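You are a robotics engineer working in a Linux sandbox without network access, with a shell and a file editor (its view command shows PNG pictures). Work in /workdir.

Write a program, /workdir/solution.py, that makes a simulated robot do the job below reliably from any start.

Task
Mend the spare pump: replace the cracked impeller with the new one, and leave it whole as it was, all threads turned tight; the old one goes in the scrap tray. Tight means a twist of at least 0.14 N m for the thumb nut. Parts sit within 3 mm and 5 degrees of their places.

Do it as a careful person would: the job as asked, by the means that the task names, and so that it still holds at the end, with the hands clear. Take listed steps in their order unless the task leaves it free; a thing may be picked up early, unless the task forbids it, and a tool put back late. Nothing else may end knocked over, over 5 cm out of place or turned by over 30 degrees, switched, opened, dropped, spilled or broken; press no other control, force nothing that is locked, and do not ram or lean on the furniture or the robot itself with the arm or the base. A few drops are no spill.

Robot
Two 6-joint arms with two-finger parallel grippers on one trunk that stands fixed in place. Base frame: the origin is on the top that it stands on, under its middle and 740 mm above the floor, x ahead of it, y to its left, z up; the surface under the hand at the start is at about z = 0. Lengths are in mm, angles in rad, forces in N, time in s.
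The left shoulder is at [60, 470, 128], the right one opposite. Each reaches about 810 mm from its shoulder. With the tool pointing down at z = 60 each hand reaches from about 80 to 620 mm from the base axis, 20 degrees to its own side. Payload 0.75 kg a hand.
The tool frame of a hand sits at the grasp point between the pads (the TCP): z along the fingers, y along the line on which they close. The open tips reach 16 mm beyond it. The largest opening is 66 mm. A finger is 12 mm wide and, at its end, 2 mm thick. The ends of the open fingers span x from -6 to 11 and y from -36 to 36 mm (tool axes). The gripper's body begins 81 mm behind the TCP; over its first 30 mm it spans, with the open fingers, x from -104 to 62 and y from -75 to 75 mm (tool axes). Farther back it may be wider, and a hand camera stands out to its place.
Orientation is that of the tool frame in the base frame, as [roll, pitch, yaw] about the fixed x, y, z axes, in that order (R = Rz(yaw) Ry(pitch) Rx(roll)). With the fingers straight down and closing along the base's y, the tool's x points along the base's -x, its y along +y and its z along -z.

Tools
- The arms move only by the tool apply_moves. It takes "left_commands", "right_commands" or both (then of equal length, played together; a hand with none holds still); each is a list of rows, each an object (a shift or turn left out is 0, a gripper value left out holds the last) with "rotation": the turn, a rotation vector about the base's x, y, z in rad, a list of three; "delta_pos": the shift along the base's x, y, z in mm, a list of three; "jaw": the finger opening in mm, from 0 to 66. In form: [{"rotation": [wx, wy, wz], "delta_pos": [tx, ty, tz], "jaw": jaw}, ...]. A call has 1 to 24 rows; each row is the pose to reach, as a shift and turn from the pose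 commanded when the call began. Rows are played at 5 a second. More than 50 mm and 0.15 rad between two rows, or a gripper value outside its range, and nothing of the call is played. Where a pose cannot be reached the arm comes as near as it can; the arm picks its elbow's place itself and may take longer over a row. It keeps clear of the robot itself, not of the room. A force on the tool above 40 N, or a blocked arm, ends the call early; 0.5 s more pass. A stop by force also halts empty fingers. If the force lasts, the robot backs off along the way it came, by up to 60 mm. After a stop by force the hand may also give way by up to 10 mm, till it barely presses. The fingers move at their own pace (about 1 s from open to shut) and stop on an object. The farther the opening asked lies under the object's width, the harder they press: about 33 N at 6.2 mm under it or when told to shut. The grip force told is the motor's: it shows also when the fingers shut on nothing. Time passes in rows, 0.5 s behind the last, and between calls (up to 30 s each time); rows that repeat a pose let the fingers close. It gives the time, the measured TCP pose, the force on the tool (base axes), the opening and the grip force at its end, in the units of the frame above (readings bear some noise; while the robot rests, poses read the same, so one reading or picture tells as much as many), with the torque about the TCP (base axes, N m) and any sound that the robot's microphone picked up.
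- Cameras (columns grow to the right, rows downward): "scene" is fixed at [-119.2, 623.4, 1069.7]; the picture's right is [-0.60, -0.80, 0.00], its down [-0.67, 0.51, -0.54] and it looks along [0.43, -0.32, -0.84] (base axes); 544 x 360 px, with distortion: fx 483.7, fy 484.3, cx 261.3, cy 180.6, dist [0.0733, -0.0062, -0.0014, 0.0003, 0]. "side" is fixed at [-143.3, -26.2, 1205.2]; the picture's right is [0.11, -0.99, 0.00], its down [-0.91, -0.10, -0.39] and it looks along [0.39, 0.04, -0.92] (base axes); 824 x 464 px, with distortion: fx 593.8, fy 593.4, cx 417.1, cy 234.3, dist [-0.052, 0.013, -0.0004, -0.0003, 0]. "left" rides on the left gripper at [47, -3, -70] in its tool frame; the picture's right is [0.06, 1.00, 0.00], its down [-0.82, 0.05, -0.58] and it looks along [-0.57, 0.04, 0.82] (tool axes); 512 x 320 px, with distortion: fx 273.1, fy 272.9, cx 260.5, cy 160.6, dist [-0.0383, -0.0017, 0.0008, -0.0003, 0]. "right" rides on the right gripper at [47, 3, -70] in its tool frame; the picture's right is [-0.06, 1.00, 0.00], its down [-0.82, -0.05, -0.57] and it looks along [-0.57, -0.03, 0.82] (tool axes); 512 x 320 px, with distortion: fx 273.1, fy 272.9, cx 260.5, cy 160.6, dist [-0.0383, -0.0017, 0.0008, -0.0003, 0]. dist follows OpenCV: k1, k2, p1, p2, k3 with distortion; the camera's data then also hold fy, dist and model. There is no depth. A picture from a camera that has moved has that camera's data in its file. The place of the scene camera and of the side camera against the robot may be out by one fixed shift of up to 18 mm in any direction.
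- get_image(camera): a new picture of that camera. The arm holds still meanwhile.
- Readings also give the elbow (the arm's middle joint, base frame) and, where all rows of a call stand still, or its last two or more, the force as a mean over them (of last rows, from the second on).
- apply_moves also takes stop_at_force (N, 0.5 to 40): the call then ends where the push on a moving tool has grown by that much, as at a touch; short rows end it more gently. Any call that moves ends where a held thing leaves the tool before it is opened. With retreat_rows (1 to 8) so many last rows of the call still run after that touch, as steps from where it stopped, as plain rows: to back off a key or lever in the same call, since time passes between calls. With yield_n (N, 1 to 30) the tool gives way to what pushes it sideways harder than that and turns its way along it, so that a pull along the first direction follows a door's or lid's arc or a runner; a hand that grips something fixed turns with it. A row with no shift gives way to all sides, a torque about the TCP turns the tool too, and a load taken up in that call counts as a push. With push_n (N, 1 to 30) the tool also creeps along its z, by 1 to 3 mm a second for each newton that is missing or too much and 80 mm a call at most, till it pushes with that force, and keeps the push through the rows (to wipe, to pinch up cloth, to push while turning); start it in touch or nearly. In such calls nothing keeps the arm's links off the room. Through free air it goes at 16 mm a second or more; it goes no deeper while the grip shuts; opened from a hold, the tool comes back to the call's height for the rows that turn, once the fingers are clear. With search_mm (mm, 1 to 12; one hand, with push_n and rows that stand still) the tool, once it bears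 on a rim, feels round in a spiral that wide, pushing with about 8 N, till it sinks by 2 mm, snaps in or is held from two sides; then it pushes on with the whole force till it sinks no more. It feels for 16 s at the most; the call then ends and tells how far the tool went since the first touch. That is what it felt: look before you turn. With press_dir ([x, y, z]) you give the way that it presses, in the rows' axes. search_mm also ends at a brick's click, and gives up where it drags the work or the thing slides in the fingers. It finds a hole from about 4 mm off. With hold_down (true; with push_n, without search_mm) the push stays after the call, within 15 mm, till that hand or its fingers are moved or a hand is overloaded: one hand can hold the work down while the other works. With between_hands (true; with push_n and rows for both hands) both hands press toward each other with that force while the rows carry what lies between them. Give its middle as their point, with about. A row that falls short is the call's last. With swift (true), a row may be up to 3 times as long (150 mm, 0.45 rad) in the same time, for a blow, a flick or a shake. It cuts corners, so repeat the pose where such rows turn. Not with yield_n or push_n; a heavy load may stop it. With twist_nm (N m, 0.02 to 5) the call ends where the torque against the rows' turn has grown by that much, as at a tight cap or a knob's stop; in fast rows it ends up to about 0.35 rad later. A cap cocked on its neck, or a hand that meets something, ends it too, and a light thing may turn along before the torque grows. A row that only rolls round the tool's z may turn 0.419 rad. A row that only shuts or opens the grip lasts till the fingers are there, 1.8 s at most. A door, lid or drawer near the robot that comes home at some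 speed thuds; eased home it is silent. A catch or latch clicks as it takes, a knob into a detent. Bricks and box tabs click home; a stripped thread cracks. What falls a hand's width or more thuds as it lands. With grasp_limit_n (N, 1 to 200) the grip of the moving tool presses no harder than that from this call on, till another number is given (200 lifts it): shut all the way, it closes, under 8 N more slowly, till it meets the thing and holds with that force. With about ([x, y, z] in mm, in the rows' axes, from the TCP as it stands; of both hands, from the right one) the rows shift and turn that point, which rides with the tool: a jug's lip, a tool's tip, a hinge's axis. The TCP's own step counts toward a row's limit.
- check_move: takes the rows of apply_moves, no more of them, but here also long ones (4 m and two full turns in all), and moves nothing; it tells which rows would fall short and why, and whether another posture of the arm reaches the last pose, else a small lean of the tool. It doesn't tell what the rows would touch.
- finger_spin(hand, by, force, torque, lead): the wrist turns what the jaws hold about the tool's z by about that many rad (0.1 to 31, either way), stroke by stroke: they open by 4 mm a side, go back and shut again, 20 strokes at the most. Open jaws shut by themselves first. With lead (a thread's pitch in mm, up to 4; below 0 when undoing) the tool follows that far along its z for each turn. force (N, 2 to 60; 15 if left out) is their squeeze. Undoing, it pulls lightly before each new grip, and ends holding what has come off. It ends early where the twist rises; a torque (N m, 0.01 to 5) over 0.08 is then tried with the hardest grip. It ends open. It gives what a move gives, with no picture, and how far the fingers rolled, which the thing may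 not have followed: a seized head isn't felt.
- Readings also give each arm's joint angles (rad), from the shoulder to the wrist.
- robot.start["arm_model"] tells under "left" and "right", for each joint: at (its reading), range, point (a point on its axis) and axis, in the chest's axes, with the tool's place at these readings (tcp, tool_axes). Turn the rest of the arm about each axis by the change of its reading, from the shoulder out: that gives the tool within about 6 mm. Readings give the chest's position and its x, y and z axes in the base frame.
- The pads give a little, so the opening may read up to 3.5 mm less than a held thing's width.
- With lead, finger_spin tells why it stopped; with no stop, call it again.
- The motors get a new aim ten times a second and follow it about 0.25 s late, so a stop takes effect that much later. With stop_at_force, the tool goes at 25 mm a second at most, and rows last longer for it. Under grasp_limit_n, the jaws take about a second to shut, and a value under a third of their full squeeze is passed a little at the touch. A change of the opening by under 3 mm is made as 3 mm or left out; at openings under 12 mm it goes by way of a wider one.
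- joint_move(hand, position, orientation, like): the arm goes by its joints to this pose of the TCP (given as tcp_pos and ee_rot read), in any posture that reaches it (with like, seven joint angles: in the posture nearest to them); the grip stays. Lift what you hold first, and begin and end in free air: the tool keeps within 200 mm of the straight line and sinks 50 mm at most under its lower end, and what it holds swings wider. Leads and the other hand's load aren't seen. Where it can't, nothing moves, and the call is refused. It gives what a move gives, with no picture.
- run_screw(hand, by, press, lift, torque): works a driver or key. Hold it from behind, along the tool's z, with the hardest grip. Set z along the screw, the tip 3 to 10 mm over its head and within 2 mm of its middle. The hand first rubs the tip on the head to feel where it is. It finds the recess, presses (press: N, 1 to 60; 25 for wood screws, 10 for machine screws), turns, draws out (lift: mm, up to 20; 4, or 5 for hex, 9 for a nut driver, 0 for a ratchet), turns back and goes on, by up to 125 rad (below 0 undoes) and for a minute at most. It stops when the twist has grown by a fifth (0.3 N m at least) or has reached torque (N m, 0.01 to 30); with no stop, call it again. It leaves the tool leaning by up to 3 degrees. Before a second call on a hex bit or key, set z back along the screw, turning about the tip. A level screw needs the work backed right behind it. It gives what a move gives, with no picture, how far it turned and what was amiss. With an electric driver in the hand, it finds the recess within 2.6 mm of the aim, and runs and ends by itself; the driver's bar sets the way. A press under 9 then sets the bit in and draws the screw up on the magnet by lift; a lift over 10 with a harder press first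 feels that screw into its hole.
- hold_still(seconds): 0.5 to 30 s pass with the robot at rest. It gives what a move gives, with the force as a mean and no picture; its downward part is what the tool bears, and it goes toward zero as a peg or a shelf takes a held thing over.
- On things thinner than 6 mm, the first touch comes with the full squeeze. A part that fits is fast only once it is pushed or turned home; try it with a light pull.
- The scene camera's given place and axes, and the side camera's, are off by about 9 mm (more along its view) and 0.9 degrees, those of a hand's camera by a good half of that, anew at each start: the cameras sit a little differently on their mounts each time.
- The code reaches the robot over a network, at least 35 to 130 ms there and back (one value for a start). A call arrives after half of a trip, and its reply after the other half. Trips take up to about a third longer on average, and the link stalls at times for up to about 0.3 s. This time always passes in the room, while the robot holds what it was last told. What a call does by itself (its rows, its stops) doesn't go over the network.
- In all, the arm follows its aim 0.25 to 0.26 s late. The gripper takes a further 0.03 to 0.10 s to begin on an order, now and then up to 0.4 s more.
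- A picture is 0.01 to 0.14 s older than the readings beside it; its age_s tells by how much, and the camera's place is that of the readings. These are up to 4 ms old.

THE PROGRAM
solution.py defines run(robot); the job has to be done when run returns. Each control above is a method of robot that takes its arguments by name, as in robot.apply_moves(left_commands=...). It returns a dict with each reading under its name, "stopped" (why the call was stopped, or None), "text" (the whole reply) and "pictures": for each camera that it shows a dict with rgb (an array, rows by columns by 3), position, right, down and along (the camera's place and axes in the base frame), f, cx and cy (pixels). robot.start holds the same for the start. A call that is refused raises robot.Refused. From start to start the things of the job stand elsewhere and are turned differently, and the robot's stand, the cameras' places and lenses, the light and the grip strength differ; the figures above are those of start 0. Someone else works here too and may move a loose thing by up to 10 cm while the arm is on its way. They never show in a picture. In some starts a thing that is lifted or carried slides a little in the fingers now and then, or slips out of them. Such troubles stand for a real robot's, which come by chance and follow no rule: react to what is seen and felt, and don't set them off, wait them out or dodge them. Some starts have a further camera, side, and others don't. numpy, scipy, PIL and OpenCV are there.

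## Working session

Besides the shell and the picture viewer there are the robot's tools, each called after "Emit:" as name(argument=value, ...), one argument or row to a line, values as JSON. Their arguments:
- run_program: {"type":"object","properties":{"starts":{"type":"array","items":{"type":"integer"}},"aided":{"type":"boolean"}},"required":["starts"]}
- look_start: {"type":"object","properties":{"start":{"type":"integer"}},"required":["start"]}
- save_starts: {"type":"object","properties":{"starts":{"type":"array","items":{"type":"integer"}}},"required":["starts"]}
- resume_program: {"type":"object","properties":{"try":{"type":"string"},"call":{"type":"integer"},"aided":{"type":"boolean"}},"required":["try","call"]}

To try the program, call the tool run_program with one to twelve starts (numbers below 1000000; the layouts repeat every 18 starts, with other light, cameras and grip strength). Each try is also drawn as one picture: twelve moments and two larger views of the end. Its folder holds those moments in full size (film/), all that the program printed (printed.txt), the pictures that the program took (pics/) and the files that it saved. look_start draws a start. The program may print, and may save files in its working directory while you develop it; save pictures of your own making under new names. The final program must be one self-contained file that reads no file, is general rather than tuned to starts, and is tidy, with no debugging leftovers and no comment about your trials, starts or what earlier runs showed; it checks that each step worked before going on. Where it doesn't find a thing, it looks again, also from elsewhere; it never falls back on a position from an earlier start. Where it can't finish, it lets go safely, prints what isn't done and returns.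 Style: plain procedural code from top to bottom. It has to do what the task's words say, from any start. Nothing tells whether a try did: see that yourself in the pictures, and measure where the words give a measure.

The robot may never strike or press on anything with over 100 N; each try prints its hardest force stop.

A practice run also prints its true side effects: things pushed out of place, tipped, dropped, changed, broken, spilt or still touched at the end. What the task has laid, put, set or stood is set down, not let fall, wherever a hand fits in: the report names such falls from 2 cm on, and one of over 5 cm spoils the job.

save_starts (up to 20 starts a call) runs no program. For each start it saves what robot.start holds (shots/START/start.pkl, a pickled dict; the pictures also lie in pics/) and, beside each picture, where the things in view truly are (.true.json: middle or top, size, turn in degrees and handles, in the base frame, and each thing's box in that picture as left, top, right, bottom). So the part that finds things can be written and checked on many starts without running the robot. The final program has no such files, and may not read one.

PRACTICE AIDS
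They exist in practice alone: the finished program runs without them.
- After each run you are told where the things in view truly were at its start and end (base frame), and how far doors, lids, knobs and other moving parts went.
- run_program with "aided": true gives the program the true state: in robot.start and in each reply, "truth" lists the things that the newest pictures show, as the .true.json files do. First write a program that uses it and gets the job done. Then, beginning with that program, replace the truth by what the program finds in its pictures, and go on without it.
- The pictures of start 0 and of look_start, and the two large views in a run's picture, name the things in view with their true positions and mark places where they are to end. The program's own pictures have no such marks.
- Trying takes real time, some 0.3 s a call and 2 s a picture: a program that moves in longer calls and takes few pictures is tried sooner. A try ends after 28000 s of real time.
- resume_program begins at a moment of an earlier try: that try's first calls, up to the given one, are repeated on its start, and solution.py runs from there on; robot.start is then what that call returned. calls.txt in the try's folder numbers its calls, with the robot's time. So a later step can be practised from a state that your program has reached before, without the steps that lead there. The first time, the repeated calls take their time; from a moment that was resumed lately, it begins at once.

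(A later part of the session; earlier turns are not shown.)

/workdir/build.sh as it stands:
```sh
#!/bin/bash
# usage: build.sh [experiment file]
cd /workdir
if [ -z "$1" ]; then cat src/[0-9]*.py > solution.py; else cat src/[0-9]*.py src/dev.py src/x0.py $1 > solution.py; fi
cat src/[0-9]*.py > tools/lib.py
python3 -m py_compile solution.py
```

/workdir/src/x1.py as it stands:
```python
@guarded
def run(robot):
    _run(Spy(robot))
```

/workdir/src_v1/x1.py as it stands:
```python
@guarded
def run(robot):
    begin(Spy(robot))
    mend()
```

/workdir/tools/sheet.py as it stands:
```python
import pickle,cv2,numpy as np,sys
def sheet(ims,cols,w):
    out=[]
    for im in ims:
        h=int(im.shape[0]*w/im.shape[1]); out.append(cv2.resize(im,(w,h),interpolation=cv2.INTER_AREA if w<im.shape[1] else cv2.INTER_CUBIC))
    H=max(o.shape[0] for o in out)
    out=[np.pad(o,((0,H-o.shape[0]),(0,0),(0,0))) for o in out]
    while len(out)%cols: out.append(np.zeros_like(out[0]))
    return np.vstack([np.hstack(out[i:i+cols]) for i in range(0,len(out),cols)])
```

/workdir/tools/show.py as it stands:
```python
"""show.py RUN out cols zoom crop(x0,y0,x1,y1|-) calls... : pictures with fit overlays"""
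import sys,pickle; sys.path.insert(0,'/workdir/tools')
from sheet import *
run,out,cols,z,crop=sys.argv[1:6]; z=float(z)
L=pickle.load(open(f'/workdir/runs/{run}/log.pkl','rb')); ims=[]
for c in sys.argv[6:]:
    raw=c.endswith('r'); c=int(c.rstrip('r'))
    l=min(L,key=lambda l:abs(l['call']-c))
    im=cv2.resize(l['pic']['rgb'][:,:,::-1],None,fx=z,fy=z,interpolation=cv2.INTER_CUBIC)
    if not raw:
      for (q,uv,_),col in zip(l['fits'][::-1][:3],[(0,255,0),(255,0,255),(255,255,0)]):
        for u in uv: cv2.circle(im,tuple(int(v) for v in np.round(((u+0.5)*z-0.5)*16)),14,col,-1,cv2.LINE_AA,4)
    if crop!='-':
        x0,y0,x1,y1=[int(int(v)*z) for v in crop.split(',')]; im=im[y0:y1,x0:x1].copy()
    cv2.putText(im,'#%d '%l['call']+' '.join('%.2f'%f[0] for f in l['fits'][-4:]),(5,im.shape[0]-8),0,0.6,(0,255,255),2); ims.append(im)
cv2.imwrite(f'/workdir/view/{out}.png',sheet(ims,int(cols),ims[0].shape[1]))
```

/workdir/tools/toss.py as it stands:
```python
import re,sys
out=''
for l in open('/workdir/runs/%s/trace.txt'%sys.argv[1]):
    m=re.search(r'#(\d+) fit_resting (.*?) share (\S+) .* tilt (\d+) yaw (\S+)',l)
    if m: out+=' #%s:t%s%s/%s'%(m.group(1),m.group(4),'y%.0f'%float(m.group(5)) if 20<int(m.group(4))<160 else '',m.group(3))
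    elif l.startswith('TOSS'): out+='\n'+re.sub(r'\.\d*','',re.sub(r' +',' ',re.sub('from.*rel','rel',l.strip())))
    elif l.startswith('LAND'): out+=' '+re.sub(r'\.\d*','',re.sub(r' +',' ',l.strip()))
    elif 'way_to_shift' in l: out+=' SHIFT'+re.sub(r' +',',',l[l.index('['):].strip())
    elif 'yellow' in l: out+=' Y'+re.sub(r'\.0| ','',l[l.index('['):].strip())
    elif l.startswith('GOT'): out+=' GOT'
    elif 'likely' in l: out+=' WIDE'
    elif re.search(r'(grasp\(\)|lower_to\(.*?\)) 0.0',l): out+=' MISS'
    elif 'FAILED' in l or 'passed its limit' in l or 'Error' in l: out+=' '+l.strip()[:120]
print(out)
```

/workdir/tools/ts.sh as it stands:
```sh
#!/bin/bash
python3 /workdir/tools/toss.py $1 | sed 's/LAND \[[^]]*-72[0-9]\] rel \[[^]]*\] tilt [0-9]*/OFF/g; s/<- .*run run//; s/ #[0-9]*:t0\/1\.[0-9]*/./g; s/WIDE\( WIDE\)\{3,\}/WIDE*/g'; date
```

Emit:
resume_program(
  try="060_start42",
  call=465,
  aided=true,
)

```text
start 42: the program ran to its end; ended at 1005 s after 63 calls; force stops 0; side effects: none; picture: runs/068_start42/film.png
truly, at the start (base frame, mm): new impeller middle [318.0, 285.0, 11.0], turned -131.0 degrees; pump housing middle [195.0, 100.0, 117.0], turned -90.0 degrees; thumb nut middle [248.0, 100.0, 132.0], turned -90.0 degrees; thumb nut middle [180.0, 144.0, 132.0], turned -90.0 degrees; thumb nut middle [180.0, 56.0, 132.0], turned -90.0 degrees; scrap top [185.0, -120.0, 4.0], turned -90.0 degrees; leaflet middle [508.0, 426.0, 133.0], turned -87.0 degrees
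truly, at the end (base frame, mm): new impeller middle [200.0, 100.0, 96.0], turned 179.0 degrees; pump housing middle [265.0, 98.0, 113.0], turned -81.0 degrees; thumb nut middle [201.0, 231.0, 8.0], turned 162.0 degrees; thumb nut middle [68.0, 126.0, 8.0], turned 60.0 degrees; thumb nut middle [129.0, 237.0, 8.0], turned -165.0 degrees; cracked impeller middle [179.0, -100.0, 15.0], turned -90.0 degrees; scrap top [185.0, -120.0, 4.0], turned -90.0 degrees; scrap tray middle [185.0, -120.0, 14.0], turned -90.0 degrees
```

```bash
cd /workdir && tools/ts.sh 068_start42; grep -n "SLIP" -B12 runs/042_start15/trace.txt | cut -c1-170 | tail -16; python3 tools/show.py 068_start42 out 4 1 - 492r 500r 508r 520r
```

```text
 #469:t0/0.91 #472:t0/0.87 GOT
TOSS 0 housing rel [ 71 2 170] LAND [265 98 113] rel [ 61 -6 113] tilt 43 #497:t0/0.26 WIDE* #511:t0/0.34 #516:t0/0.53 WIDE WIDE #525:t0/0.40 #525 FAILED the housing was not found  find_again locate
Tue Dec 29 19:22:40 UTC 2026
198-   #422 pump fit 0.90 [-0.01  0.03 -0.05] [-0.45  0.28  0.61]
199-   #422 on_seat cap rise -0.08425687354140621 shares [0.9 1.  1.  1. ]
200-CK 422 == push_on housing 
201-   #424 t658 roll(1.44,)  hand [  1.18   0.07 186.8 ] lean [-0.26 -0.26] yaw-103.5 F [0.5, 0.1, -1.3] Tz 0.0 jaw 27.5 lead [-1.5 -0.9  5.1]
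202-   #427 fit_resting housing share 0.88 [348.29  92.55   0.1 ] moved [-0.13  1.07  0.  ] tilt 0 yaw 22.0
203-   #430 fit_resting housing share 0.90 [348.17  91.66  -0.08] moved [-0.12 -0.89 -0.  ] tilt 0 yaw 21.8
204-   #432 t669 line_up()  hand [201.51 -51.45  87.88] lean [0.05 0.25] yaw-69.0 F [0.2, 0.6, 1.5] Tz 0.06 jaw 38.5 lead [ 3.4  0.  -0.1]
205-   #434 t671 lower_to(62.92,) 1.0 hand [202.23 -51.48  63.51] lean [0.42 0.02] yaw-69.5 F [1.4, -1.2, 2.6] Tz 0.02 jaw 38.5 lead [ 2.6  0.1 -1.6]
206-   #435 t673 grasp() 1.0 hand [203.28 -50.65  63.5 ] lean [ 0.29 -0.07] yaw-69.5 F [-2.2, 2.3, 4.0] Tz 0.07 jaw 22.4 lead [ 1.5 -0.8 -1.6]
207-   #437 apply_moves | heard: thud / stopped in row 6 (left hand): the held thing left the tool; the commanded pose is now the measured one
208-CK 437 == let_go housing
209-CK 437 == find_again housing housing
210:SLIP housing at [347.29  93.57 167.36] rel [199.97 -49.56]
```

View /workdir/view/out.png

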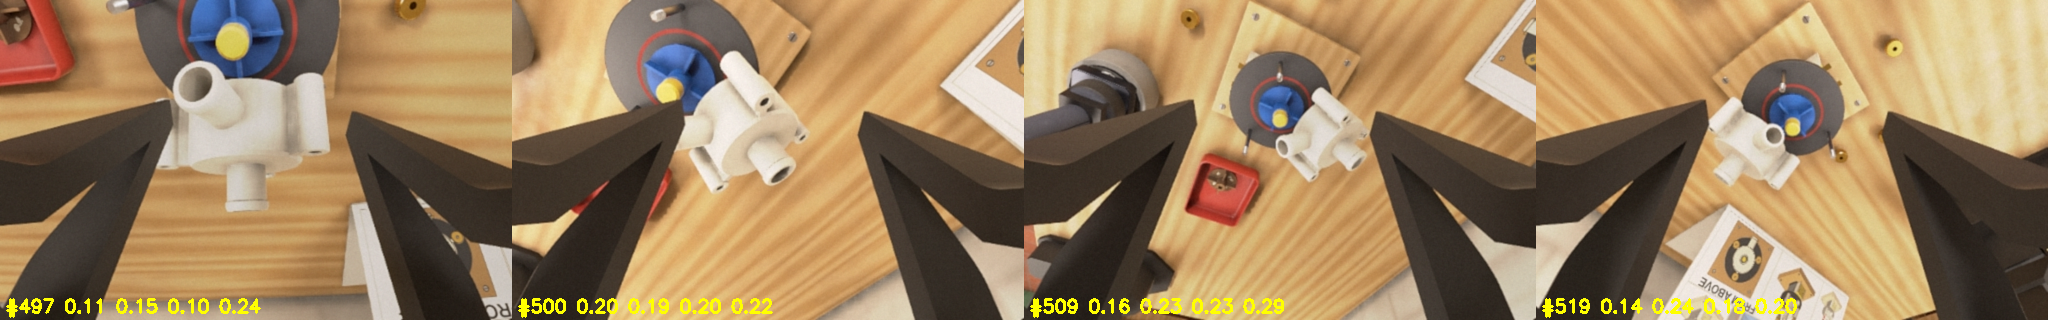

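```bash
cd /workdir && ./build.sh src/x1.py && cp -r src /tmp/src_069
```

```text
(no output)
```

Emit:
run_program(
  starts=[38,43,44,45,46,47,48,49,50,51,52,53],
)

```text
start 38: the program ran to its end; ended at 1689 s after 1100 calls; force stops 0; side effects: none; picture: runs/069_start38/film.png
truly, at the start (base frame, mm): new impeller middle [66.0, 134.0, 11.0], turned 161.0 degrees; pump housing middle [195.0, 100.0, 117.0], turned -90.0 degrees; thumb nut middle [248.0, 100.0, 132.0], turned -90.0 degrees; thumb nut middle [180.0, 144.0, 132.0], turned -90.0 degrees; thumb nut middle [180.0, 56.0, 132.0], turned -90.0 degrees; scrap top [185.0, -120.0, 4.0], turned -90.0 degrees; leaflet middle [491.0, 420.0, 133.0], turned -94.0 degrees
truly, at the end (base frame, mm): new impeller middle [200.0, 100.0, 96.0], turned -180.0 degrees; pump housing middle [196.0, 100.0, 117.0], turned -90.0 degrees; shaft cap middle [200.0, 100.0, 114.0], turned -91.0 degrees; thumb nut middle [248.0, 100.0, 132.0], turned -79.0 degrees; thumb nut middle [180.0, 144.0, 132.0], turned -57.0 degrees; thumb nut middle [180.0, 56.0, 132.0], turned 127.0 degrees; cracked impeller middle [178.0, -92.0, 15.0], turned -90.0 degrees; scrap top [185.0, -120.0, 4.0], turned -90.0 degrees; leaflet middle [491.0, 420.0, 133.0], turned -94.0 degrees

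start 43: the program ran to its end; ended at 1383 s after 845 calls; force stops 0; side effects: none; picture: runs/069_start43/film.png
truly, at the start (base frame, mm): new impeller middle [65.0, 297.0, 11.0], turned -132.0 degrees; pump housing middle [245.0, 150.0, 117.0], turned -90.0 degrees; thumb nut middle [298.0, 150.0, 132.0], turned -90.0 degrees; thumb nut middle [230.0, 194.0, 132.0], turned -90.0 degrees; thumb nut middle [230.0, 106.0, 132.0], turned -90.0 degrees; scrap top [235.0, -70.0, 4.0], turned -90.0 degrees; leaflet middle [502.0, 441.0, 133.0], turned -82.0 degrees
truly, at the end (base frame, mm): new impeller middle [250.0, 150.0, 96.0], turned -90.0 degrees; pump housing middle [246.0, 151.0, 117.0], turned -90.0 degrees; shaft cap middle [250.0, 150.0, 114.0], turned -114.0 degrees; thumb nut middle [298.0, 150.0, 132.0], turned -158.0 degrees; thumb nut middle [230.0, 194.0, 132.0], turned 17.0 degrees; thumb nut middle [230.0, 106.0, 132.0], turned 26.0 degrees; cracked impeller middle [230.0, -41.0, 15.0], turned -85.0 degrees; scrap top [235.0, -70.0, 4.0], turned -90.0 degrees; leaflet middle [502.0, 441.0, 133.0], turned -82.0 degrees

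start 44: the program ran to its end; ended at 1338 s after 833 calls; force stops 0; side effects: none; picture: runs/069_start44/film.png
truly, at the start (base frame, mm): new impeller middle [225.0, 276.0, 11.0], turned 4.0 degrees; pump housing middle [195.0, 100.0, 117.0], turned -90.0 degrees; thumb nut middle [248.0, 100.0, 132.0], turned -90.0 degrees; thumb nut middle [180.0, 144.0, 132.0], turned -90.0 degrees; thumb nut middle [180.0, 56.0, 132.0], turned -90.0 degrees; scrap top [185.0, -120.0, 4.0], turned -90.0 degrees; leaflet middle [397.0, 334.0, 133.0], turned -90.0 degrees
truly, at the end (base frame, mm): new impeller middle [200.0, 100.0, 97.0], turned -90.0 degrees; pump housing middle [195.0, 100.0, 117.0], turned -90.0 degrees; shaft cap middle [200.0, 100.0, 115.0], turned -90.0 degrees; thumb nut middle [248.0, 100.0, 132.0], turned -159.0 degrees; thumb nut middle [180.0, 144.0, 132.0], turned -153.0 degrees; thumb nut middle [180.0, 56.0, 132.0], turned 69.0 degrees; cracked impeller middle [178.0, -104.0, 15.0], turned -90.0 degrees; scrap top [185.0, -120.0, 4.0], turned -90.0 degrees; leaflet middle [397.0, 334.0, 133.0], turned -90.0 degrees

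start 45: the program ran to its end; ended at 1441 s after 899 calls; force stops 0; side effects: none; picture: runs/069_start45/film.png
truly, at the start (base frame, mm): new impeller middle [345.0, 28.0, 11.0], turned 47.0 degrees; pump housing middle [195.0, 50.0, 117.0], turned -90.0 degrees; shaft cap middle [200.0, 50.0, 114.0], turned -90.0 degrees; thumb nut middle [248.0, 50.0, 132.0], turned -90.0 degrees; thumb nut middle [180.0, 94.0, 132.0], turned -90.0 degrees; thumb nut middle [180.0, 6.0, 132.0], turned -90.0 degrees; cracked impeller middle [200.0, 50.0, 96.0], turned -90.0 degrees; scrap top [185.0, -170.0, 4.0], turned -90.0 degrees; scrap tray middle [185.0, -170.0, 14.0], turned -90.0 degrees; leaflet middle [419.0, 428.0, 133.0], turned -82.0 degrees
truly, at the end (base frame, mm): new impeller middle [200.0, 50.0, 96.0], turned 90.0 degrees; pump housing middle [196.0, 50.0, 117.0], turned -90.0 degrees; shaft cap middle [200.0, 50.0, 114.0], turned -93.0 degrees; thumb nut middle [248.0, 50.0, 132.0], turned -172.0 degrees; thumb nut middle [180.0, 94.0, 132.0], turned 100.0 degrees; thumb nut middle [180.0, 6.0, 132.0], turned -3.0 degrees; cracked impeller middle [178.0, -159.0, 15.0], turned -92.0 degrees; scrap top [185.0, -171.0, 4.0], turned -90.0 degrees; leaflet middle [419.0, 428.0, 133.0], turned -82.0 degrees; scrap tray middle [185.0, -171.0, 14.0], turned -90.0 degrees

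start 46: the program ran to its end; ended at 1264 s after 827 calls; force stops 0; side effects: none; picture: runs/069_start46/film.png
truly, at the start (base frame, mm): new impeller middle [315.0, 383.0, 11.0], turned -133.0 degrees; pump housing middle [245.0, 150.0, 117.0], turned -90.0 degrees; thumb nut middle [298.0, 150.0, 132.0], turned -90.0 degrees; thumb nut middle [230.0, 194.0, 132.0], turned -90.0 degrees; thumb nut middle [230.0, 106.0, 132.0], turned -90.0 degrees; scrap top [235.0, -70.0, 4.0], turned -90.0 degrees; leaflet middle [542.0, 437.0, 133.0], turned -83.0 degrees
truly, at the end (base frame, mm): new impeller middle [250.0, 150.0, 96.0], turned -180.0 degrees; pump housing middle [245.0, 151.0, 117.0], turned -90.0 degrees; shaft cap middle [250.0, 150.0, 115.0], turned -87.0 degrees; thumb nut middle [298.0, 150.0, 132.0], turned -149.0 degrees; thumb nut middle [230.0, 194.0, 132.0], turned -36.0 degrees; thumb nut middle [230.0, 106.0, 132.0], turned 24.0 degrees; cracked impeller middle [233.0, -51.0, 15.0], turned -58.0 degrees; scrap top [235.0, -70.0, 4.0], turned -90.0 degrees; leaflet middle [542.0, 437.0, 133.0], turned -83.0 degrees

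start 47: the program ran to its end; ended at 1280 s after 808 calls; force stops 0; side effects: none; picture: runs/069_start47/film.png
truly, at the start (base frame, mm): new impeller middle [270.0, 343.0, 11.0], turned -110.0 degrees; pump housing middle [245.0, 200.0, 117.0], turned -90.0 degrees; thumb nut middle [298.0, 200.0, 132.0], turned -90.0 degrees; thumb nut middle [230.0, 244.0, 132.0], turned -90.0 degrees; thumb nut middle [230.0, 156.0, 132.0], turned -90.0 degrees; scrap top [235.0, -20.0, 4.0], turned -90.0 degrees; leaflet middle [528.0, 390.0, 133.0], turned -98.0 degrees
truly, at the end (base frame, mm): new impeller middle [250.0, 200.0, 96.0], turned -90.0 degrees; pump housing middle [245.0, 201.0, 117.0], turned -90.0 degrees; shaft cap middle [250.0, 200.0, 114.0], turned -64.0 degrees; thumb nut middle [298.0, 200.0, 132.0], turned 33.0 degrees; thumb nut middle [230.0, 244.0, 132.0], turned 49.0 degrees; thumb nut middle [230.0, 156.0, 132.0], turned -74.0 degrees; cracked impeller middle [230.0, -4.0, 15.0], turned -56.0 degrees; scrap top [235.0, -20.0, 4.0], turned -90.0 degrees; leaflet middle [528.0, 390.0, 133.0], turned -98.0 degrees

start 48: the program ran to its end; ended at 1460 s after 920 calls; force stops 1, the hardest at 41 N; side effects: none; picture: runs/069_start48/film.png
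truly, at the start (base frame, mm): new impeller middle [155.0, 324.0, 11.0], turned 166.0 degrees; pump housing middle [145.0, 150.0, 117.0], turned -90.0 degrees; thumb nut middle [198.0, 150.0, 132.0], turned -90.0 degrees; thumb nut middle [130.0, 194.0, 132.0], turned -90.0 degrees; thumb nut middle [130.0, 106.0, 132.0], turned -90.0 degrees; scrap top [135.0, -70.0, 4.0], turned -90.0 degrees; leaflet middle [418.0, 410.0, 133.0], turned -81.0 degrees
truly, at the end (base frame, mm): new impeller middle [150.0, 150.0, 96.0], turned 180.0 degrees; pump housing middle [146.0, 150.0, 117.0], turned -90.0 degrees; shaft cap middle [150.0, 150.0, 114.0], turned -91.0 degrees; thumb nut middle [198.0, 150.0, 132.0], turned 165.0 degrees; thumb nut middle [130.0, 194.0, 132.0], turned 10.0 degrees; thumb nut middle [130.0, 106.0, 132.0], turned -161.0 degrees; cracked impeller middle [131.0, -52.0, 15.0], turned -95.0 degrees; scrap top [135.0, -70.0, 4.0], turned -90.0 degrees; leaflet middle [421.0, 410.0, 133.0], turned -80.0 degrees

start 49: the program ran to its end; ended at 639 s after 385 calls; force stops 0; side effects: none; picture: runs/069_start49/film.png
truly, at the start (base frame, mm): new impeller middle [10.0, 244.0, 11.0], turned 152.0 degrees; pump housing middle [145.0, 150.0, 117.0], turned -90.0 degrees; thumb nut middle [198.0, 150.0, 132.0], turned -90.0 degrees; thumb nut middle [130.0, 194.0, 132.0], turned -90.0 degrees; thumb nut middle [130.0, 106.0, 132.0], turned -90.0 degrees; scrap top [135.0, -70.0, 4.0], turned -90.0 degrees; leaflet middle [387.0, 385.0, 133.0], turned -77.0 degrees
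truly, at the end (base frame, mm): new impeller middle [165.0, 22.0, 14.0], turned -76.0 degrees; pump housing middle [326.0, 46.0, 34.0], turned -72.0 degrees; shaft cap middle [263.0, 247.0, 6.0], turned 115.0 degrees; thumb nut middle [141.0, 281.0, 8.0], turned 138.0 degrees; thumb nut middle [276.0, 177.0, 8.0], turned -90.0 degrees; thumb nut middle [210.0, 284.0, 8.0], turned -124.0 degrees; cracked impeller middle [128.0, -51.0, 15.0], turned -69.0 degrees; scrap top [135.0, -70.0, 4.0], turned -90.0 degrees; scrap tray middle [135.0, -70.0, 14.0], turned -90.0 degrees; leaflet middle [387.0, 385.0, 133.0], turned -77.0 degrees

start 50: the program ran to its end; ended at 1450 s after 967 calls; force stops 0; side effects: none; picture: runs/069_start50/film.png
truly, at the start (base frame, mm): new impeller middle [305.0, 16.0, 11.0], turned -29.0 degrees; pump housing middle [145.0, 50.0, 117.0], turned -90.0 degrees; shaft cap middle [150.0, 50.0, 114.0], turned -90.0 degrees; thumb nut middle [198.0, 50.0, 132.0], turned -90.0 degrees; thumb nut middle [130.0, 94.0, 132.0], turned -90.0 degrees; thumb nut middle [130.0, 6.0, 132.0], turned -90.0 degrees; cracked impeller middle [150.0, 50.0, 96.0], turned -90.0 degrees; scrap top [135.0, -170.0, 4.0], turned -90.0 degrees; leaflet middle [390.0, 364.0, 133.0], turned -96.0 degrees; scrap tray middle [135.0, -170.0, 14.0], turned -90.0 degrees
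truly, at the end (base frame, mm): pump housing middle [145.0, 51.0, 117.0], turned -90.0 degrees; shaft cap middle [150.0, 50.0, 114.0], turned -93.0 degrees; thumb nut middle [198.0, 50.0, 132.0], turned 169.0 degrees; thumb nut middle [130.0, 94.0, 132.0], turned 110.0 degrees; thumb nut middle [130.0, 6.0, 132.0], turned -158.0 degrees; cracked impeller middle [131.0, -159.0, 15.0], turned -71.0 degrees; scrap top [135.0, -172.0, 4.0], turned -90.0 degrees; leaflet middle [390.0, 364.0, 133.0], turned -96.0 degrees

start 51: the program ran to its end; ended at 1298 s after 826 calls; force stops 0; side effects: none; picture: runs/069_start51/film.png
truly, at the start (base frame, mm): new impeller middle [181.0, 302.0, 11.0], turned -145.0 degrees; pump housing middle [145.0, 150.0, 117.0], turned -90.0 degrees; thumb nut middle [198.0, 150.0, 132.0], turned -90.0 degrees; thumb nut middle [130.0, 194.0, 132.0], turned -90.0 degrees; thumb nut middle [130.0, 106.0, 132.0], turned -90.0 degrees; scrap top [135.0, -70.0, 4.0], turned -90.0 degrees; leaflet middle [417.0, 418.0, 133.0], turned -93.0 degrees
truly, at the end (base frame, mm): new impeller middle [150.0, 150.0, 96.0], turned 180.0 degrees; pump housing middle [145.0, 151.0, 117.0], turned -90.0 degrees; thumb nut middle [198.0, 150.0, 132.0], turned -155.0 degrees; thumb nut middle [130.0, 194.0, 132.0], turned -60.0 degrees; thumb nut middle [130.0, 106.0, 132.0], turned 26.0 degrees; cracked impeller middle [125.0, -49.0, 15.0], turned -69.0 degrees; scrap top [135.0, -70.0, 4.0], turned -90.0 degrees; leaflet middle [417.0, 418.0, 133.0], turned -93.0 degrees

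start 52: the program ran to its end; ended at 1390 s after 937 calls; force stops 0; side effects: none; picture: runs/069_start52/film.png
truly, at the start (base frame, mm): new impeller middle [122.0, 274.0, 11.0], turned -85.0 degrees; pump housing middle [145.0, 0.0, 117.0], turned -90.0 degrees; thumb nut middle [198.0, 0.0, 132.0], turned -90.0 degrees; thumb nut middle [130.0, 44.0, 132.0], turned -90.0 degrees; thumb nut middle [130.0, -44.0, 132.0], turned -90.0 degrees; scrap top [135.0, -220.0, 4.0], turned -90.0 degrees; leaflet middle [433.0, 344.0, 133.0], turned -98.0 degrees; scrap tray middle [135.0, -220.0, 14.0], turned -90.0 degrees
truly, at the end (base frame, mm): new impeller middle [150.0, 0.0, 96.0], turned 0.0 degrees; pump housing middle [146.0, -1.0, 117.0], turned -90.0 degrees; thumb nut middle [198.0, 0.0, 132.0], turned -85.0 degrees; thumb nut middle [130.0, 44.0, 132.0], turned -136.0 degrees; thumb nut middle [130.0, -44.0, 132.0], turned -115.0 degrees; cracked impeller middle [129.0, -210.0, 15.0], turned -71.0 degrees; scrap top [135.0, -221.0, 4.0], turned -90.0 degrees; leaflet middle [433.0, 344.0, 133.0], turned -98.0 degrees; scrap tray middle [135.0, -221.0, 14.0], turned -90.0 degrees

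start 53: the program ran to its end; ended at 1337 s after 887 calls; force stops 0; side effects: none; picture: runs/069_start53/film.png
truly, at the start (base frame, mm): new impeller middle [153.0, 279.0, 11.0], turned -108.0 degrees; pump housing middle [145.0, 150.0, 117.0], turned -90.0 degrees; shaft cap middle [150.0, 150.0, 114.0], turned -90.0 degrees; thumb nut middle [198.0, 150.0, 132.0], turned -90.0 degrees; thumb nut middle [130.0, 194.0, 132.0], turned -90.0 degrees; thumb nut middle [130.0, 106.0, 132.0], turned -90.0 degrees; scrap top [135.0, -70.0, 4.0], turned -90.0 degrees; leaflet middle [385.0, 322.0, 133.0], turned -95.0 degrees
truly, at the end (base frame, mm): new impeller middle [150.0, 150.0, 96.0], turned -180.0 degrees; pump housing middle [146.0, 149.0, 117.0], turned -90.0 degrees; shaft cap middle [150.0, 150.0, 114.0], turned -90.0 degrees; thumb nut middle [198.0, 150.0, 132.0], turned 37.0 degrees; thumb nut middle [130.0, 194.0, 132.0], turned -143.0 degrees; thumb nut middle [130.0, 106.0, 132.0], turned -165.0 degrees; cracked impeller middle [127.0, -50.0, 15.0], turned -69.0 degrees; scrap top [135.0, -70.0, 4.0], turned -90.0 degrees; leaflet middle [385.0, 322.0, 133.0], turned -95.0 degrees
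```

```bash
cd /workdir && python3 tools/sum.py 069 | sed 's/search#[0-9]*\[[^]]*\] /s /g; s/T[0-9]*\[[0-9,]*,\([0-9]*\)\]/T\1/g' | cut -c1-600
```

```text
069_start38 #78 apply_moves | heard: thud / stopped in row 6 (left hand) let_go78 SLIP first nut at [192.16 227.2 40.67] rel [ -5.23 134.31] after let_go78 WIDE r0.1 r-0.1 r0.2 put_right519 put_right548 s T28 r0.9 s s s s #798 FAILED the second nut does not go on <- run see_through screw_on start_thread insert let_go798 s s T28 r0.3 s T21 r1.2 DONE
069_start43 s r0.5 s r-0.2 r0.1 s T26 r0.4 s T24 r0.4 s T27 r0.4 DONE
069_start44 s r1.4 r0.7 r0.1 T25 r0.1 T26 r0.2 T24 r0.2 DONE
069_start45 s r0.5 r-0.2 r0.1 s T26 r0.6 s T26 r0.2 s T22 r0.7 DONE
069_start46 r0.3 r0.8 r0.1 s T26 r0.2 s T25 r0.4 s T22 r0.4 DONE
069_start47 s r0.6 r0.1 r-0.0 T24 r0.1 s T25 r0.3 s T25 r0.3 DONE
069_start48 FORCE #359 push_on at 41 N r0.7 WIDE put_right389 r-0.1 WIDE WIDE WIDE WIDE r0.0 s T30 r0.4 T29 r0.1 s T30 r0.5 DONE
069_start49 let_go355 SLIP new impeller at [136.66 141.32 123.68] rel [-0.57 -0.43] after let_go355 rNONE#359 WIDE put_right370 #370 FAILED there is no room to grip the new impeller <- see_through push_on fetch put_right let_go370 put_right375 #375 FAILED there is no room to grip the new impeller <- see_through push_on fetch put_right let_go375 put_right381 #381 FAILED there is no room to grip the new impeller <- see_through push_on fetch put_right Stopped: there is no room to grip the new impeller. let_go381
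069_start50 r0.6 r-0.2 r0.1 put_right500 WIDE s T24 r0.5 T30 r0.4 T5 T25 r0.1 DONE
069_start51 s r0.6 r0.0 r0.1 s T29 r0.8 s T24 r0.7 T23 r0.4 DONE
069_start52 WIDE r0.6 r-0.1 r0.2 T33 r0.1 T4 T29 r-0.2 let_go843 SLIP third nut at [133.03 -41.99 140.71] rel [-19.72 -43.48] after let_go843 r5.9 T28 r0.2 DONE
069_start53 s r0.5 r-0.0 r0.2 T20 r0.1 s T23 r0.2 T22 r0.4 DONE
```

```bash
cd /workdir && wc -l src/* && tools/ts.sh 069_start49 | tail -60 | cut -c1-260
```

```text
   99 src/10_head.py
  184 src/20_vision.py
   97 src/30_shapes.py
  235 src/40_arm.py
  214 src/50_calib.py
  144 src/60_table.py
  802 src/70_steps.py
   66 src/dev.py
   37 src/x0.py
    3 src/x1.py
   24 src/x2.py
   17 src/x3.py
   46 src/x4.py
   24 src/x5.py
 1992 total
... #249:t0/0.90. #324:t0/0.99 #336:t0/0.99 #343:t0/0.93 #361:t0/0.00 WIDE #368:t137y175/0.78 #370:t137y175/0.76 SHIFT[-20.77,-0.9,0.,0.,0.78] #370 FAILED there is no room to grip the new impeller <- see_through push_on fetch put_right #375:t137y175/0.75 SHIFT
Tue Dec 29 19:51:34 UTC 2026
```

```bash
cd /workdir && cat src/10_head.py src/20_vision.py src/30_shapes.py
```

```text
"""Replace the pump's impeller with the left hand, guided by its camera.

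Lengths are in mm and angles in rad. Poses are 4x4 matrices in the base frame.
The frame of each part has its origin on the part's axis, at its underside.
"""
from types import SimpleNamespace

import cv2
import numpy as np
from numpy.linalg import inv, norm
from scipy import ndimage
from scipy.optimize import least_squares
from scipy.spatial.transform import Rotation

# The pump, in its own frame: origin on the table under the shaft, outlet toward -x.
PLATE = 17.0
DECK = 83.0
STUD_ANGLES = np.radians([0.0, 115.0, -115.0])
STUD_CIRCLE = 48.0
STUD_TOP = 132.5
NUT_SEAT = 123.7
OVER_ALL = 168.0
PITCH = 0.8
THREAD = 4.9
TIGHT = 0.21

# The hand.
DOWN = np.diag([-1.0, 1.0, -1.0])
TIP = 16.0
JOINTS = [0, 1, 3, 4, 5, 6]
SHAKE = np.array([8.0, 0.0, 0.0, 8.0, 0.0, 25.0]) / 1000
SAG = np.array([0.0, -5.0, -7.0, 0.0, 0.0, 0.0]) / 1000
# Boxes round the fingers, camera, rail and bracket: height over the TCP, back, front, half width.
HAND_BOXES = [(-TIP, -11, 6, 24), (0, -16, 13, 33), (15, -21, 20, 40), (30, -26, 26, 47), (54, -63, 0, 18),
              (66, -24, 24, 76), (81, -35, 108, 24), (140, -35, 35, 35)]

# How far the fingers may slant at the table with the camera, or with the bracket, on the low side.
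SLANTS = (0.78, -0.63)

S = SimpleNamespace()


class Failed(Exception):
    """A step did not work and cannot be put right."""


class Slipped(Failed):
    """The held part has left the fingers."""


# ---------------------------------------------------------------- geometry

def frame(rotation=np.eye(3), origin=(0, 0, 0)):
    pose = np.eye(4)
    pose[:3, :3] = rotation
    pose[:3, 3] = origin
    return pose


def shift(x=0.0, y=0.0, z=0.0):
    return frame(origin=(x, y, z))


def turn(vector):
    return Rotation.from_rotvec(vector).as_matrix()


def spin(angle):
    return frame(turn([0, 0, angle]))


def rotvec(matrix):
    return Rotation.from_matrix(matrix[:3, :3]).as_rotvec()


def nudge(six):
    return frame(turn(six[:3]), six[3:])


def apply(pose, points):
    return np.asarray(points, float) @ pose[:3, :3].T + pose[:3, 3]


def heading(pose):
    return np.arctan2(pose[1, 0], pose[0, 0])


def wrap(angle, period=2 * np.pi):
    return (angle + period / 2) % period - period / 2


def hand_down(position, yaw):
    """The tool pointing straight down, its camera looking toward the direction yaw."""
    return frame(turn([0, 0, yaw]) @ DOWN, position)


def hand_yaw(pose):
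    return np.arctan2(-pose[0, 1], pose[1, 1])


# ---------------------------------------------------------------- pictures

# Columns: brightness, red against blue ("warm"), green against both.
CHANNELS = np.array([[1 / 3, 1, -0.5], [1 / 3, 0, 1], [1 / 3, -1, -0.5]], np.float32)


def project(view, points):
    """Pixels of points that are given in the camera's frame."""
    depth = np.maximum(points[..., 2], 1.0)
    x, y = points[..., 0] / depth, points[..., 1] / depth
    k1, k2, p1, p2 = view.dist[:4]
    r2 = np.minimum(x * x + y * y, 2.0)
    k = 1 + k1 * r2 + k2 * r2 * r2
    u = x * k + 2 * p1 * x * y + p2 * (r2 + 2 * x * x)
    v = y * k + p1 * (r2 + 2 * y * y) + 2 * p2 * x * y
    return np.stack([u, v], -1) * view.focal + view.centre


def pixels(view, points):
    return project(view, apply(inv(view.pose), points))


def sample(image, uv, outside=None):
    """Values of an image at an array of pixels of any shape."""
    flat = uv.reshape(-1, 2).astype(np.float32)
    grid = np.resize(flat, (len(flat) // 1024 + 1, 1024, 2))
    border = cv2.BORDER_REPLICATE if outside is None else cv2.BORDER_CONSTANT
    values = cv2.remap(image, grid, None, cv2.INTER_LINEAR, borderMode=border, borderValue=outside or 0)
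    return values.reshape((-1,) + image.shape[2:])[:len(flat)].reshape(uv.shape[:-1] + image.shape[2:])


def make_view(picture):
    """A picture, also in the three CHANNELS, with its camera."""
    rgb = cv2.GaussianBlur(picture["rgb"].astype(np.float32), (0, 0), 0.6) + 25
    axes = np.array([picture["right"], picture["down"], picture["along"]]).T
    return SimpleNamespace(
        rgb=rgb, colour=np.log(rgb) @ CHANNELS,
        pose=frame(turn(rotvec(axes)), picture["position"]),
        focal=np.array([picture["f"], picture.get("fy", picture["f"])]),
        centre=np.array([picture["cx"], picture["cy"]]),
        dist=np.array(picture.get("dist", np.zeros(5)), float),
        blind=np.pad(np.zeros(np.array(rgb.shape[:2]) - 6, np.float32), 3, constant_values=1))


# ---------------------------------------------------------------- fitting shapes to pictures
# A shape is a list of items (kind, pose, sizes...). "drum" and "block" are solids that hide
# what lies behind them; the other kinds are edges that should show in a picture: a "line", a
# cylinder's "sides", a "ring", its "near" or "far" half, or the half that outlines a "top" or "bottom".

def placed(shape, pose):
    return [(item[0], pose @ item[1]) + item[2:] for item in shape]


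def solids(shape):
    return [item for item in shape if item[0] in ("drum", "block")]


def hidden(points, eye, shape):
    """Which of the points the solids of a shape hide from the eye."""
    out = np.zeros(len(points), bool)
    for kind, pose, *size in solids(shape):
        local = inv(pose)
        start = apply(local, eye)
        ray = apply(local, points) - start
        length = norm(ray, axis=1)
        ray = ray / length[:, None] + 1e-9
        if kind == "drum":
            radius, bottom, top = size
            a = ray[:, 0] ** 2 + ray[:, 1] ** 2
            b = ray[:, :2] @ start[:2]
            root = np.sqrt(np.maximum(b * b - a * (start[:2] @ start[:2] - (radius - 0.15) ** 2), 0))
            ends = (np.array([[bottom + 0.1], [top - 0.1]]) - start[2]) / ray[:, 2]
            enter = np.maximum((-b - root) / a, ends.min(0))
            leave = np.minimum((-b + root) / a, ends.max(0))
        else:
            ends = (np.array([np.add(size[0], 0.1), np.add(size[1], -0.1)])[:, None] - start) / ray
            enter, leave = ends.min(0).max(1), ends.max(0).min(1)
        out |= (leave > np.maximum(enter, 0)) & (enter < length - 0.6)
    return out


def outline(shape, eye):
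    """Points along the edges of a shape as seen from the eye, and the edges' directions there."""
    points, directions = [np.zeros((0, 3))], [np.zeros((0, 3))]
    for kind, pose, *size in shape:
        if kind in ("drum", "block"):
            continue
        x, y, z = apply(inv(pose), eye)
        steps = (np.arange(size[-1]) + 0.5) / size[-1]
        if kind == "line":
            start, end = np.array(size[:2], float)
            along = start + steps[:, None] * (end - start)
            way = np.tile((end - start) / norm(end - start), (len(steps), 1))
        elif kind == "sides":
            radius, bottom, top = size[:3]
            if np.hypot(x, y) < 1.3 * radius:
                continue
            angle = np.repeat(np.arctan2(y, x) + np.array([1, -1]) * np.arccos(radius / np.hypot(x, y)), len(steps))
            along = np.c_[radius * np.cos(angle), radius * np.sin(angle), np.tile(bottom + steps * (top - bottom), 2)]
            way = np.tile([0.0, 0.0, 1.0], (len(angle), 1))
        else:
            radius, height = size[:2]
            angle = 2 * np.pi * steps
            near = x * np.cos(angle) + y * np.sin(angle) > radius
            halves = {"ring": near | ~near, "near": near, "far": ~near,
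                      "top": near ^ (z > height), "bottom": near ^ (z < height)}
            angle = angle[halves[kind]]
            along = np.c_[radius * np.cos(angle), radius * np.sin(angle), np.full(len(angle), height)]
            way = np.c_[-np.sin(angle), np.cos(angle), np.zeros(len(angle))]
        points.append(apply(pose, along))
        directions.append(way @ pose[:3, :3].T)
    return np.vstack(points), np.vstack(directions)


def edges_in_view(view, shape, pose, others=()):
    """The edge points of a shape that the camera can see, their pixels and their normals."""
    to_camera = inv(view.pose) @ pose
    eye = inv(to_camera)[:3, 3]
    points, directions = outline(shape, eye)
    uv = project(view, apply(to_camera, points))
    along = project(view, apply(to_camera, points + 0.1 * directions)) - uv
    normal = along[:, ::-1] * [1, -1] / (norm(along, axis=1)[:, None] + 1e-9)
    seen = sample(view.blind, uv, 1) < 0.1
    seen[seen] = ~hidden(points[seen], eye, list(shape) + placed(others, inv(pose)))
    return points[seen], uv[seen], normal[seen]


def edge_offsets(view, uv, normal, reach):
    """For each point, how far along its normal the picture has steps in colour (inf: none)."""
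    steps = np.arange(-reach - 1.5, reach + 1.51, 0.5)
    line = uv[:, None] + normal[:, None] * steps[:, None]
    aside = (normal[:, ::-1] * [1, -1])[:, None]
    profile = np.mean([sample(view.rgb, line + k * aside) for k in (-1, 0, 1)], 0)
    profile = profile / profile.mean(1)[:, None] @ CHANNELS
    slope = norm(profile[:, 4:] - profile[:, :-4], axis=2) / 2
    before, here, after = slope[:, :-2], slope[:, 1:-1], slope[:, 2:]
    peak = (here >= before) & (here > after) & (here > 0.03) & (here > 0.3 * slope.max(1)[:, None])
    offset = steps[3:-3] + 0.25 * (before - after) / np.minimum(before - 2 * here + after, -1e-9)
    return np.where(peak, offset, np.inf)


def slide_onto_edges(view, shape, pose, reach, others=()):
    """The pose shifted across the view to where the shape's outline meets the most contrast."""
    points, uv, normal = edges_in_view(view, shape, pose, others)
    if len(points) < 10:
        return pose
    keep = slice(None, None, len(points) // 200 + 1)
    grid = np.linspace(-reach, reach, 2 * int(reach / 1.5) + 1)
    moves = np.stack(np.meshgrid(grid, grid), -1).reshape(-1, 2)
    at, across = uv[keep, None] + moves, 1.5 * normal[keep, None]
    smooth = cv2.GaussianBlur(view.colour, (0, 0), 1.0)
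    contrast = norm(sample(smooth, at + across) - sample(smooth, at - across), axis=2)
    best = moves[(np.minimum(contrast, 0.3) * (1 - sample(view.blind, at, 1))).mean(0).argmax()]
    depth = np.median(apply(inv(view.pose) @ pose, points)[:, 2])
    return shift(*view.pose[:3, :2] @ (best * depth / view.focal)) @ pose


def fit_shape(view, shape, pose, slack, others=(), reaches=(6, 4, 3, 2), prior=None):
    """Fit a shape's pose to the picture's edges, held to the prior by the six slacks.

    Returns the pose and the share of the shape's visible edges that the picture shows.
    """
    prior = pose if prior is None else prior
    stiffness = 1 / np.square(slack)
    to_camera = inv(view.pose)
    for reach in reaches:
        points, uv, normal = edges_in_view(view, shape, pose, others)
        if len(points) < 12:
            return pose, 0.0
        offsets = edge_offsets(view, uv, normal, reach)
        for _ in range(4):
            now = project(view, apply(to_camera @ pose, points))
            gaps = offsets - ((now - uv) * normal).sum(1)[:, None]
            gap = np.clip(gaps[np.arange(len(gaps)), np.abs(gaps).argmin(1)], -99, 99)
            weight = (np.abs(gap) < reach) / (1 + (3 * gap / reach) ** 2)
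            slope = np.stack([((project(view, apply(to_camera @ pose @ nudge(e), points)) - now) * normal).sum(1)
                              for e in np.eye(6) * 1e-4], 1) / 1e-4
            off = inv(prior) @ pose
            pull = stiffness * np.r_[rotvec(off), off[:3, 3]]
            pose = pose @ nudge(np.linalg.solve(slope.T @ (slope * weight[:, None]) + np.diag(stiffness),
                                                slope.T @ (weight * gap) - pull))
    return pose, float(np.mean(np.abs(gap) < 1.0))


# ---------------------------------------------------------------- the shapes of the things

def stud_pose(index, height=0.0):
    return spin(STUD_ANGLES[index]) @ shift(STUD_CIRCLE, 0, height)


def stand_shape():
    here = frame()
    shape = [("drum", here, 57.5, 75, DECK), ("block", here, (-50, -30, 17), (30, 30, 72)),
             ("far", here, 57.5, DECK, 100), ("near", here, 57.5, 75, 100),
             ("ring", here, 34.07, DECK, 60), ("ring", here, 31.3, DECK, 60)]
    for index in range(3):
        stud = stud_pose(index)
        shape += [("drum", stud, 2.3, DECK, 132), ("sides", stud, 2.34, 86, 120, 10), ("near", stud, 2.34, DECK, 8),
                  ("sides", stud, 2.5, 125, 131, 3), ("far", stud, 2.5, 131.8, 8)]
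    for quarter in range(4):
        side = spin(quarter * np.pi / 2)
        shape += [("line", side, (74.6, -73, 17), (74.6, 73, 17), 24),
                  ("ring", side @ shift(61.7, 61.7), 4.2, 19.5, 12)]
    return shape


def housing_shape():
    here = frame()
    outlet = frame(turn([0, -np.pi / 2, 0]), (0, 0, 17))
    shape = [("drum", here, 35, 0, 39.3), ("drum", here, 12.1, 39, 67.8), ("drum", outlet, 11, 0, 63),
             ("ring", here, 35, 38.8, 60), ("near", here, 35, 0, 60), ("sides", here, 35, 3, 37, 8),
             ("ring", here, 9.3, 67.8, 24), ("sides", outlet, 10.6, 38, 54, 6)]
    for index in range(3):
        boss = stud_pose(index)
        shape += [("drum", boss, 7.82, 0, 40.1), ("block", boss, (-16, -3, 0), (-4, 3, 38)),
                  ("sides", boss, 7.82, 3, 38, 8), ("near", boss, 7.82, 0, 16), ("far", boss, 7.82, 40.1, 20),
                  ("ring", boss, 3.6, 40.1, 10)]
    return shape


def nut_shape(lying=False):
    here = frame()
    shape = [("drum", here, 10.33, 6.6, 15.2), ("drum", here, 6.7, 0, 7),
             ("top", here, 10.33, 15, 48), ("bottom", here, 10.33, 6.6, 48), ("sides", here, 10.33, 7.3, 14.3, 4),
             ("ring", here, 2.6, 16, 16), ("ring", here, 2.6, 0, 16)]
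    return shape + [("bottom", here, 6.7, 0, 30), ("sides", here, 6.7, 0.7, 4.5, 3)] * lying


def cap_shape(lying=False):
    here = frame()
    return [("drum", here, 7.58, 0, 10.5), ("bottom", here, 7.58, 0, 56), ("sides", here, 7.58, 1, 9.5, 6 + 4 * lying),
            ("top", here, 6.2, 12, 48) if lying else ("top", here, 7.58, 10, 56)]


def impeller_shape(lying=False):
    here = frame()
    shape = [("drum", here, 25, 0, 3), ("top", here, 25, 3, 60), ("bottom", here, 25, 0 if lying else 0.8, 60),
             ("drum", here, 8.4, 0, 21.5), ("ring", here, 8.4, 21.5, 30), ("sides", here, 8.4, 13, 20, 4)]
    for quarter in range(4):
        vane = spin(quarter * np.pi / 2)
        shape += [("block", vane, (8, -1.17, 1), (25, 1.17, 12.7)), ("line", vane, (3, -2.4, 22), (3, 2.4, 22), 4)]
        shape += [("line", vane, (3, -2.4, 0), (3, 2.4, 0), 4)] * lying
        shape += [("line", vane, (10, side, 12.7), (24, side, 12.7), 6) for side in (-1.17, 1.17)]
    return shape


# For each part: its seat on the pump, its size and symmetry; the TCP's height over its underside in the grip, its
# width there and the opening to come with; how far over its seat it meets its stud or shaft, how far over it
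# a light push leaves it, and the push that takes it home. A part that has fallen may lie at one of its tilts
# (angle, height of its middle over the table); it is then gripped across that middle, with the pads at a set height.
IMPELLER = dict(shape=impeller_shape(), seat=shift(z=85), radius=25, height=22, symmetry=4,
                grip=30, width=15.3, jaw=30, entry=28.5, rest=17.5, push=35,
                lying=impeller_shape(True), middle=1.5, pads=20.5, tilts=[(2.39, 20.8), (2.64, 22), (np.pi, 20.5)])
CAP = dict(shape=cap_shape(), seat=shift(z=107.6), radius=8, height=12, symmetry=60,
           grip=17.5, width=13.7, jaw=28, entry=5.9, rest=1.5, push=30,
           lying=cap_shape(True), middle=6, pads=10.3, bored=False, tilts=[(np.pi / 2, 7.6), (np.pi, 6)])
HOUSING = dict(shape=housing_shape(), seat=shift(z=DECK), radius=62, height=68, symmetry=1,
               grip=63, width=22.7, jaw=38, entry=49.5, rest=1.5, push=13,
               middle=0, pads=53, tilts=[])
NUT = dict(shape=nut_shape(), radius=11, height=16, symmetry=60,
           grip=22, width=19.4, jaw=31, entry=8.8, rest=THREAD, push=10,
           lying=nut_shape(True), middle=11, pads=10.3, bored=True, tilts=[(0.88, 12.1), (np.pi / 2, 10.3), (np.pi, 5)])
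NUTS = ["first nut", "second nut", "third nut"]
SMALL = ["cap", *NUTS]
PARTS = {name: SimpleNamespace(**values) for name, values in [
    ("old impeller", IMPELLER), ("new impeller", IMPELLER), ("cap", CAP), ("housing", HOUSING),
    *[(name, dict(NUT, seat=stud_pose(index, NUT_SEAT))) for index, name in enumerate(NUTS)]]}
STAND = stand_shape()


def pump_shape(without=None):
    """The stand with the parts that are on it now."""
    return STAND + [item for name, pose in S.fitted.items() if name != without for item in placed(PARTS[name].shape, pose)]


def finger_corners(opening, side):
    """Corners of a finger's outline from the hand camera: outer edge, tip and far edge."""
    corners = np.array([(15.1, 15.4, -15), (9.1, 1.6, TIP), (9.1, 0, TIP), (-0.8, -0.1, TIP), (-12, 3, -15)])
    return (corners + [0, opening / 2, 0]) * [1, side, 1]
```

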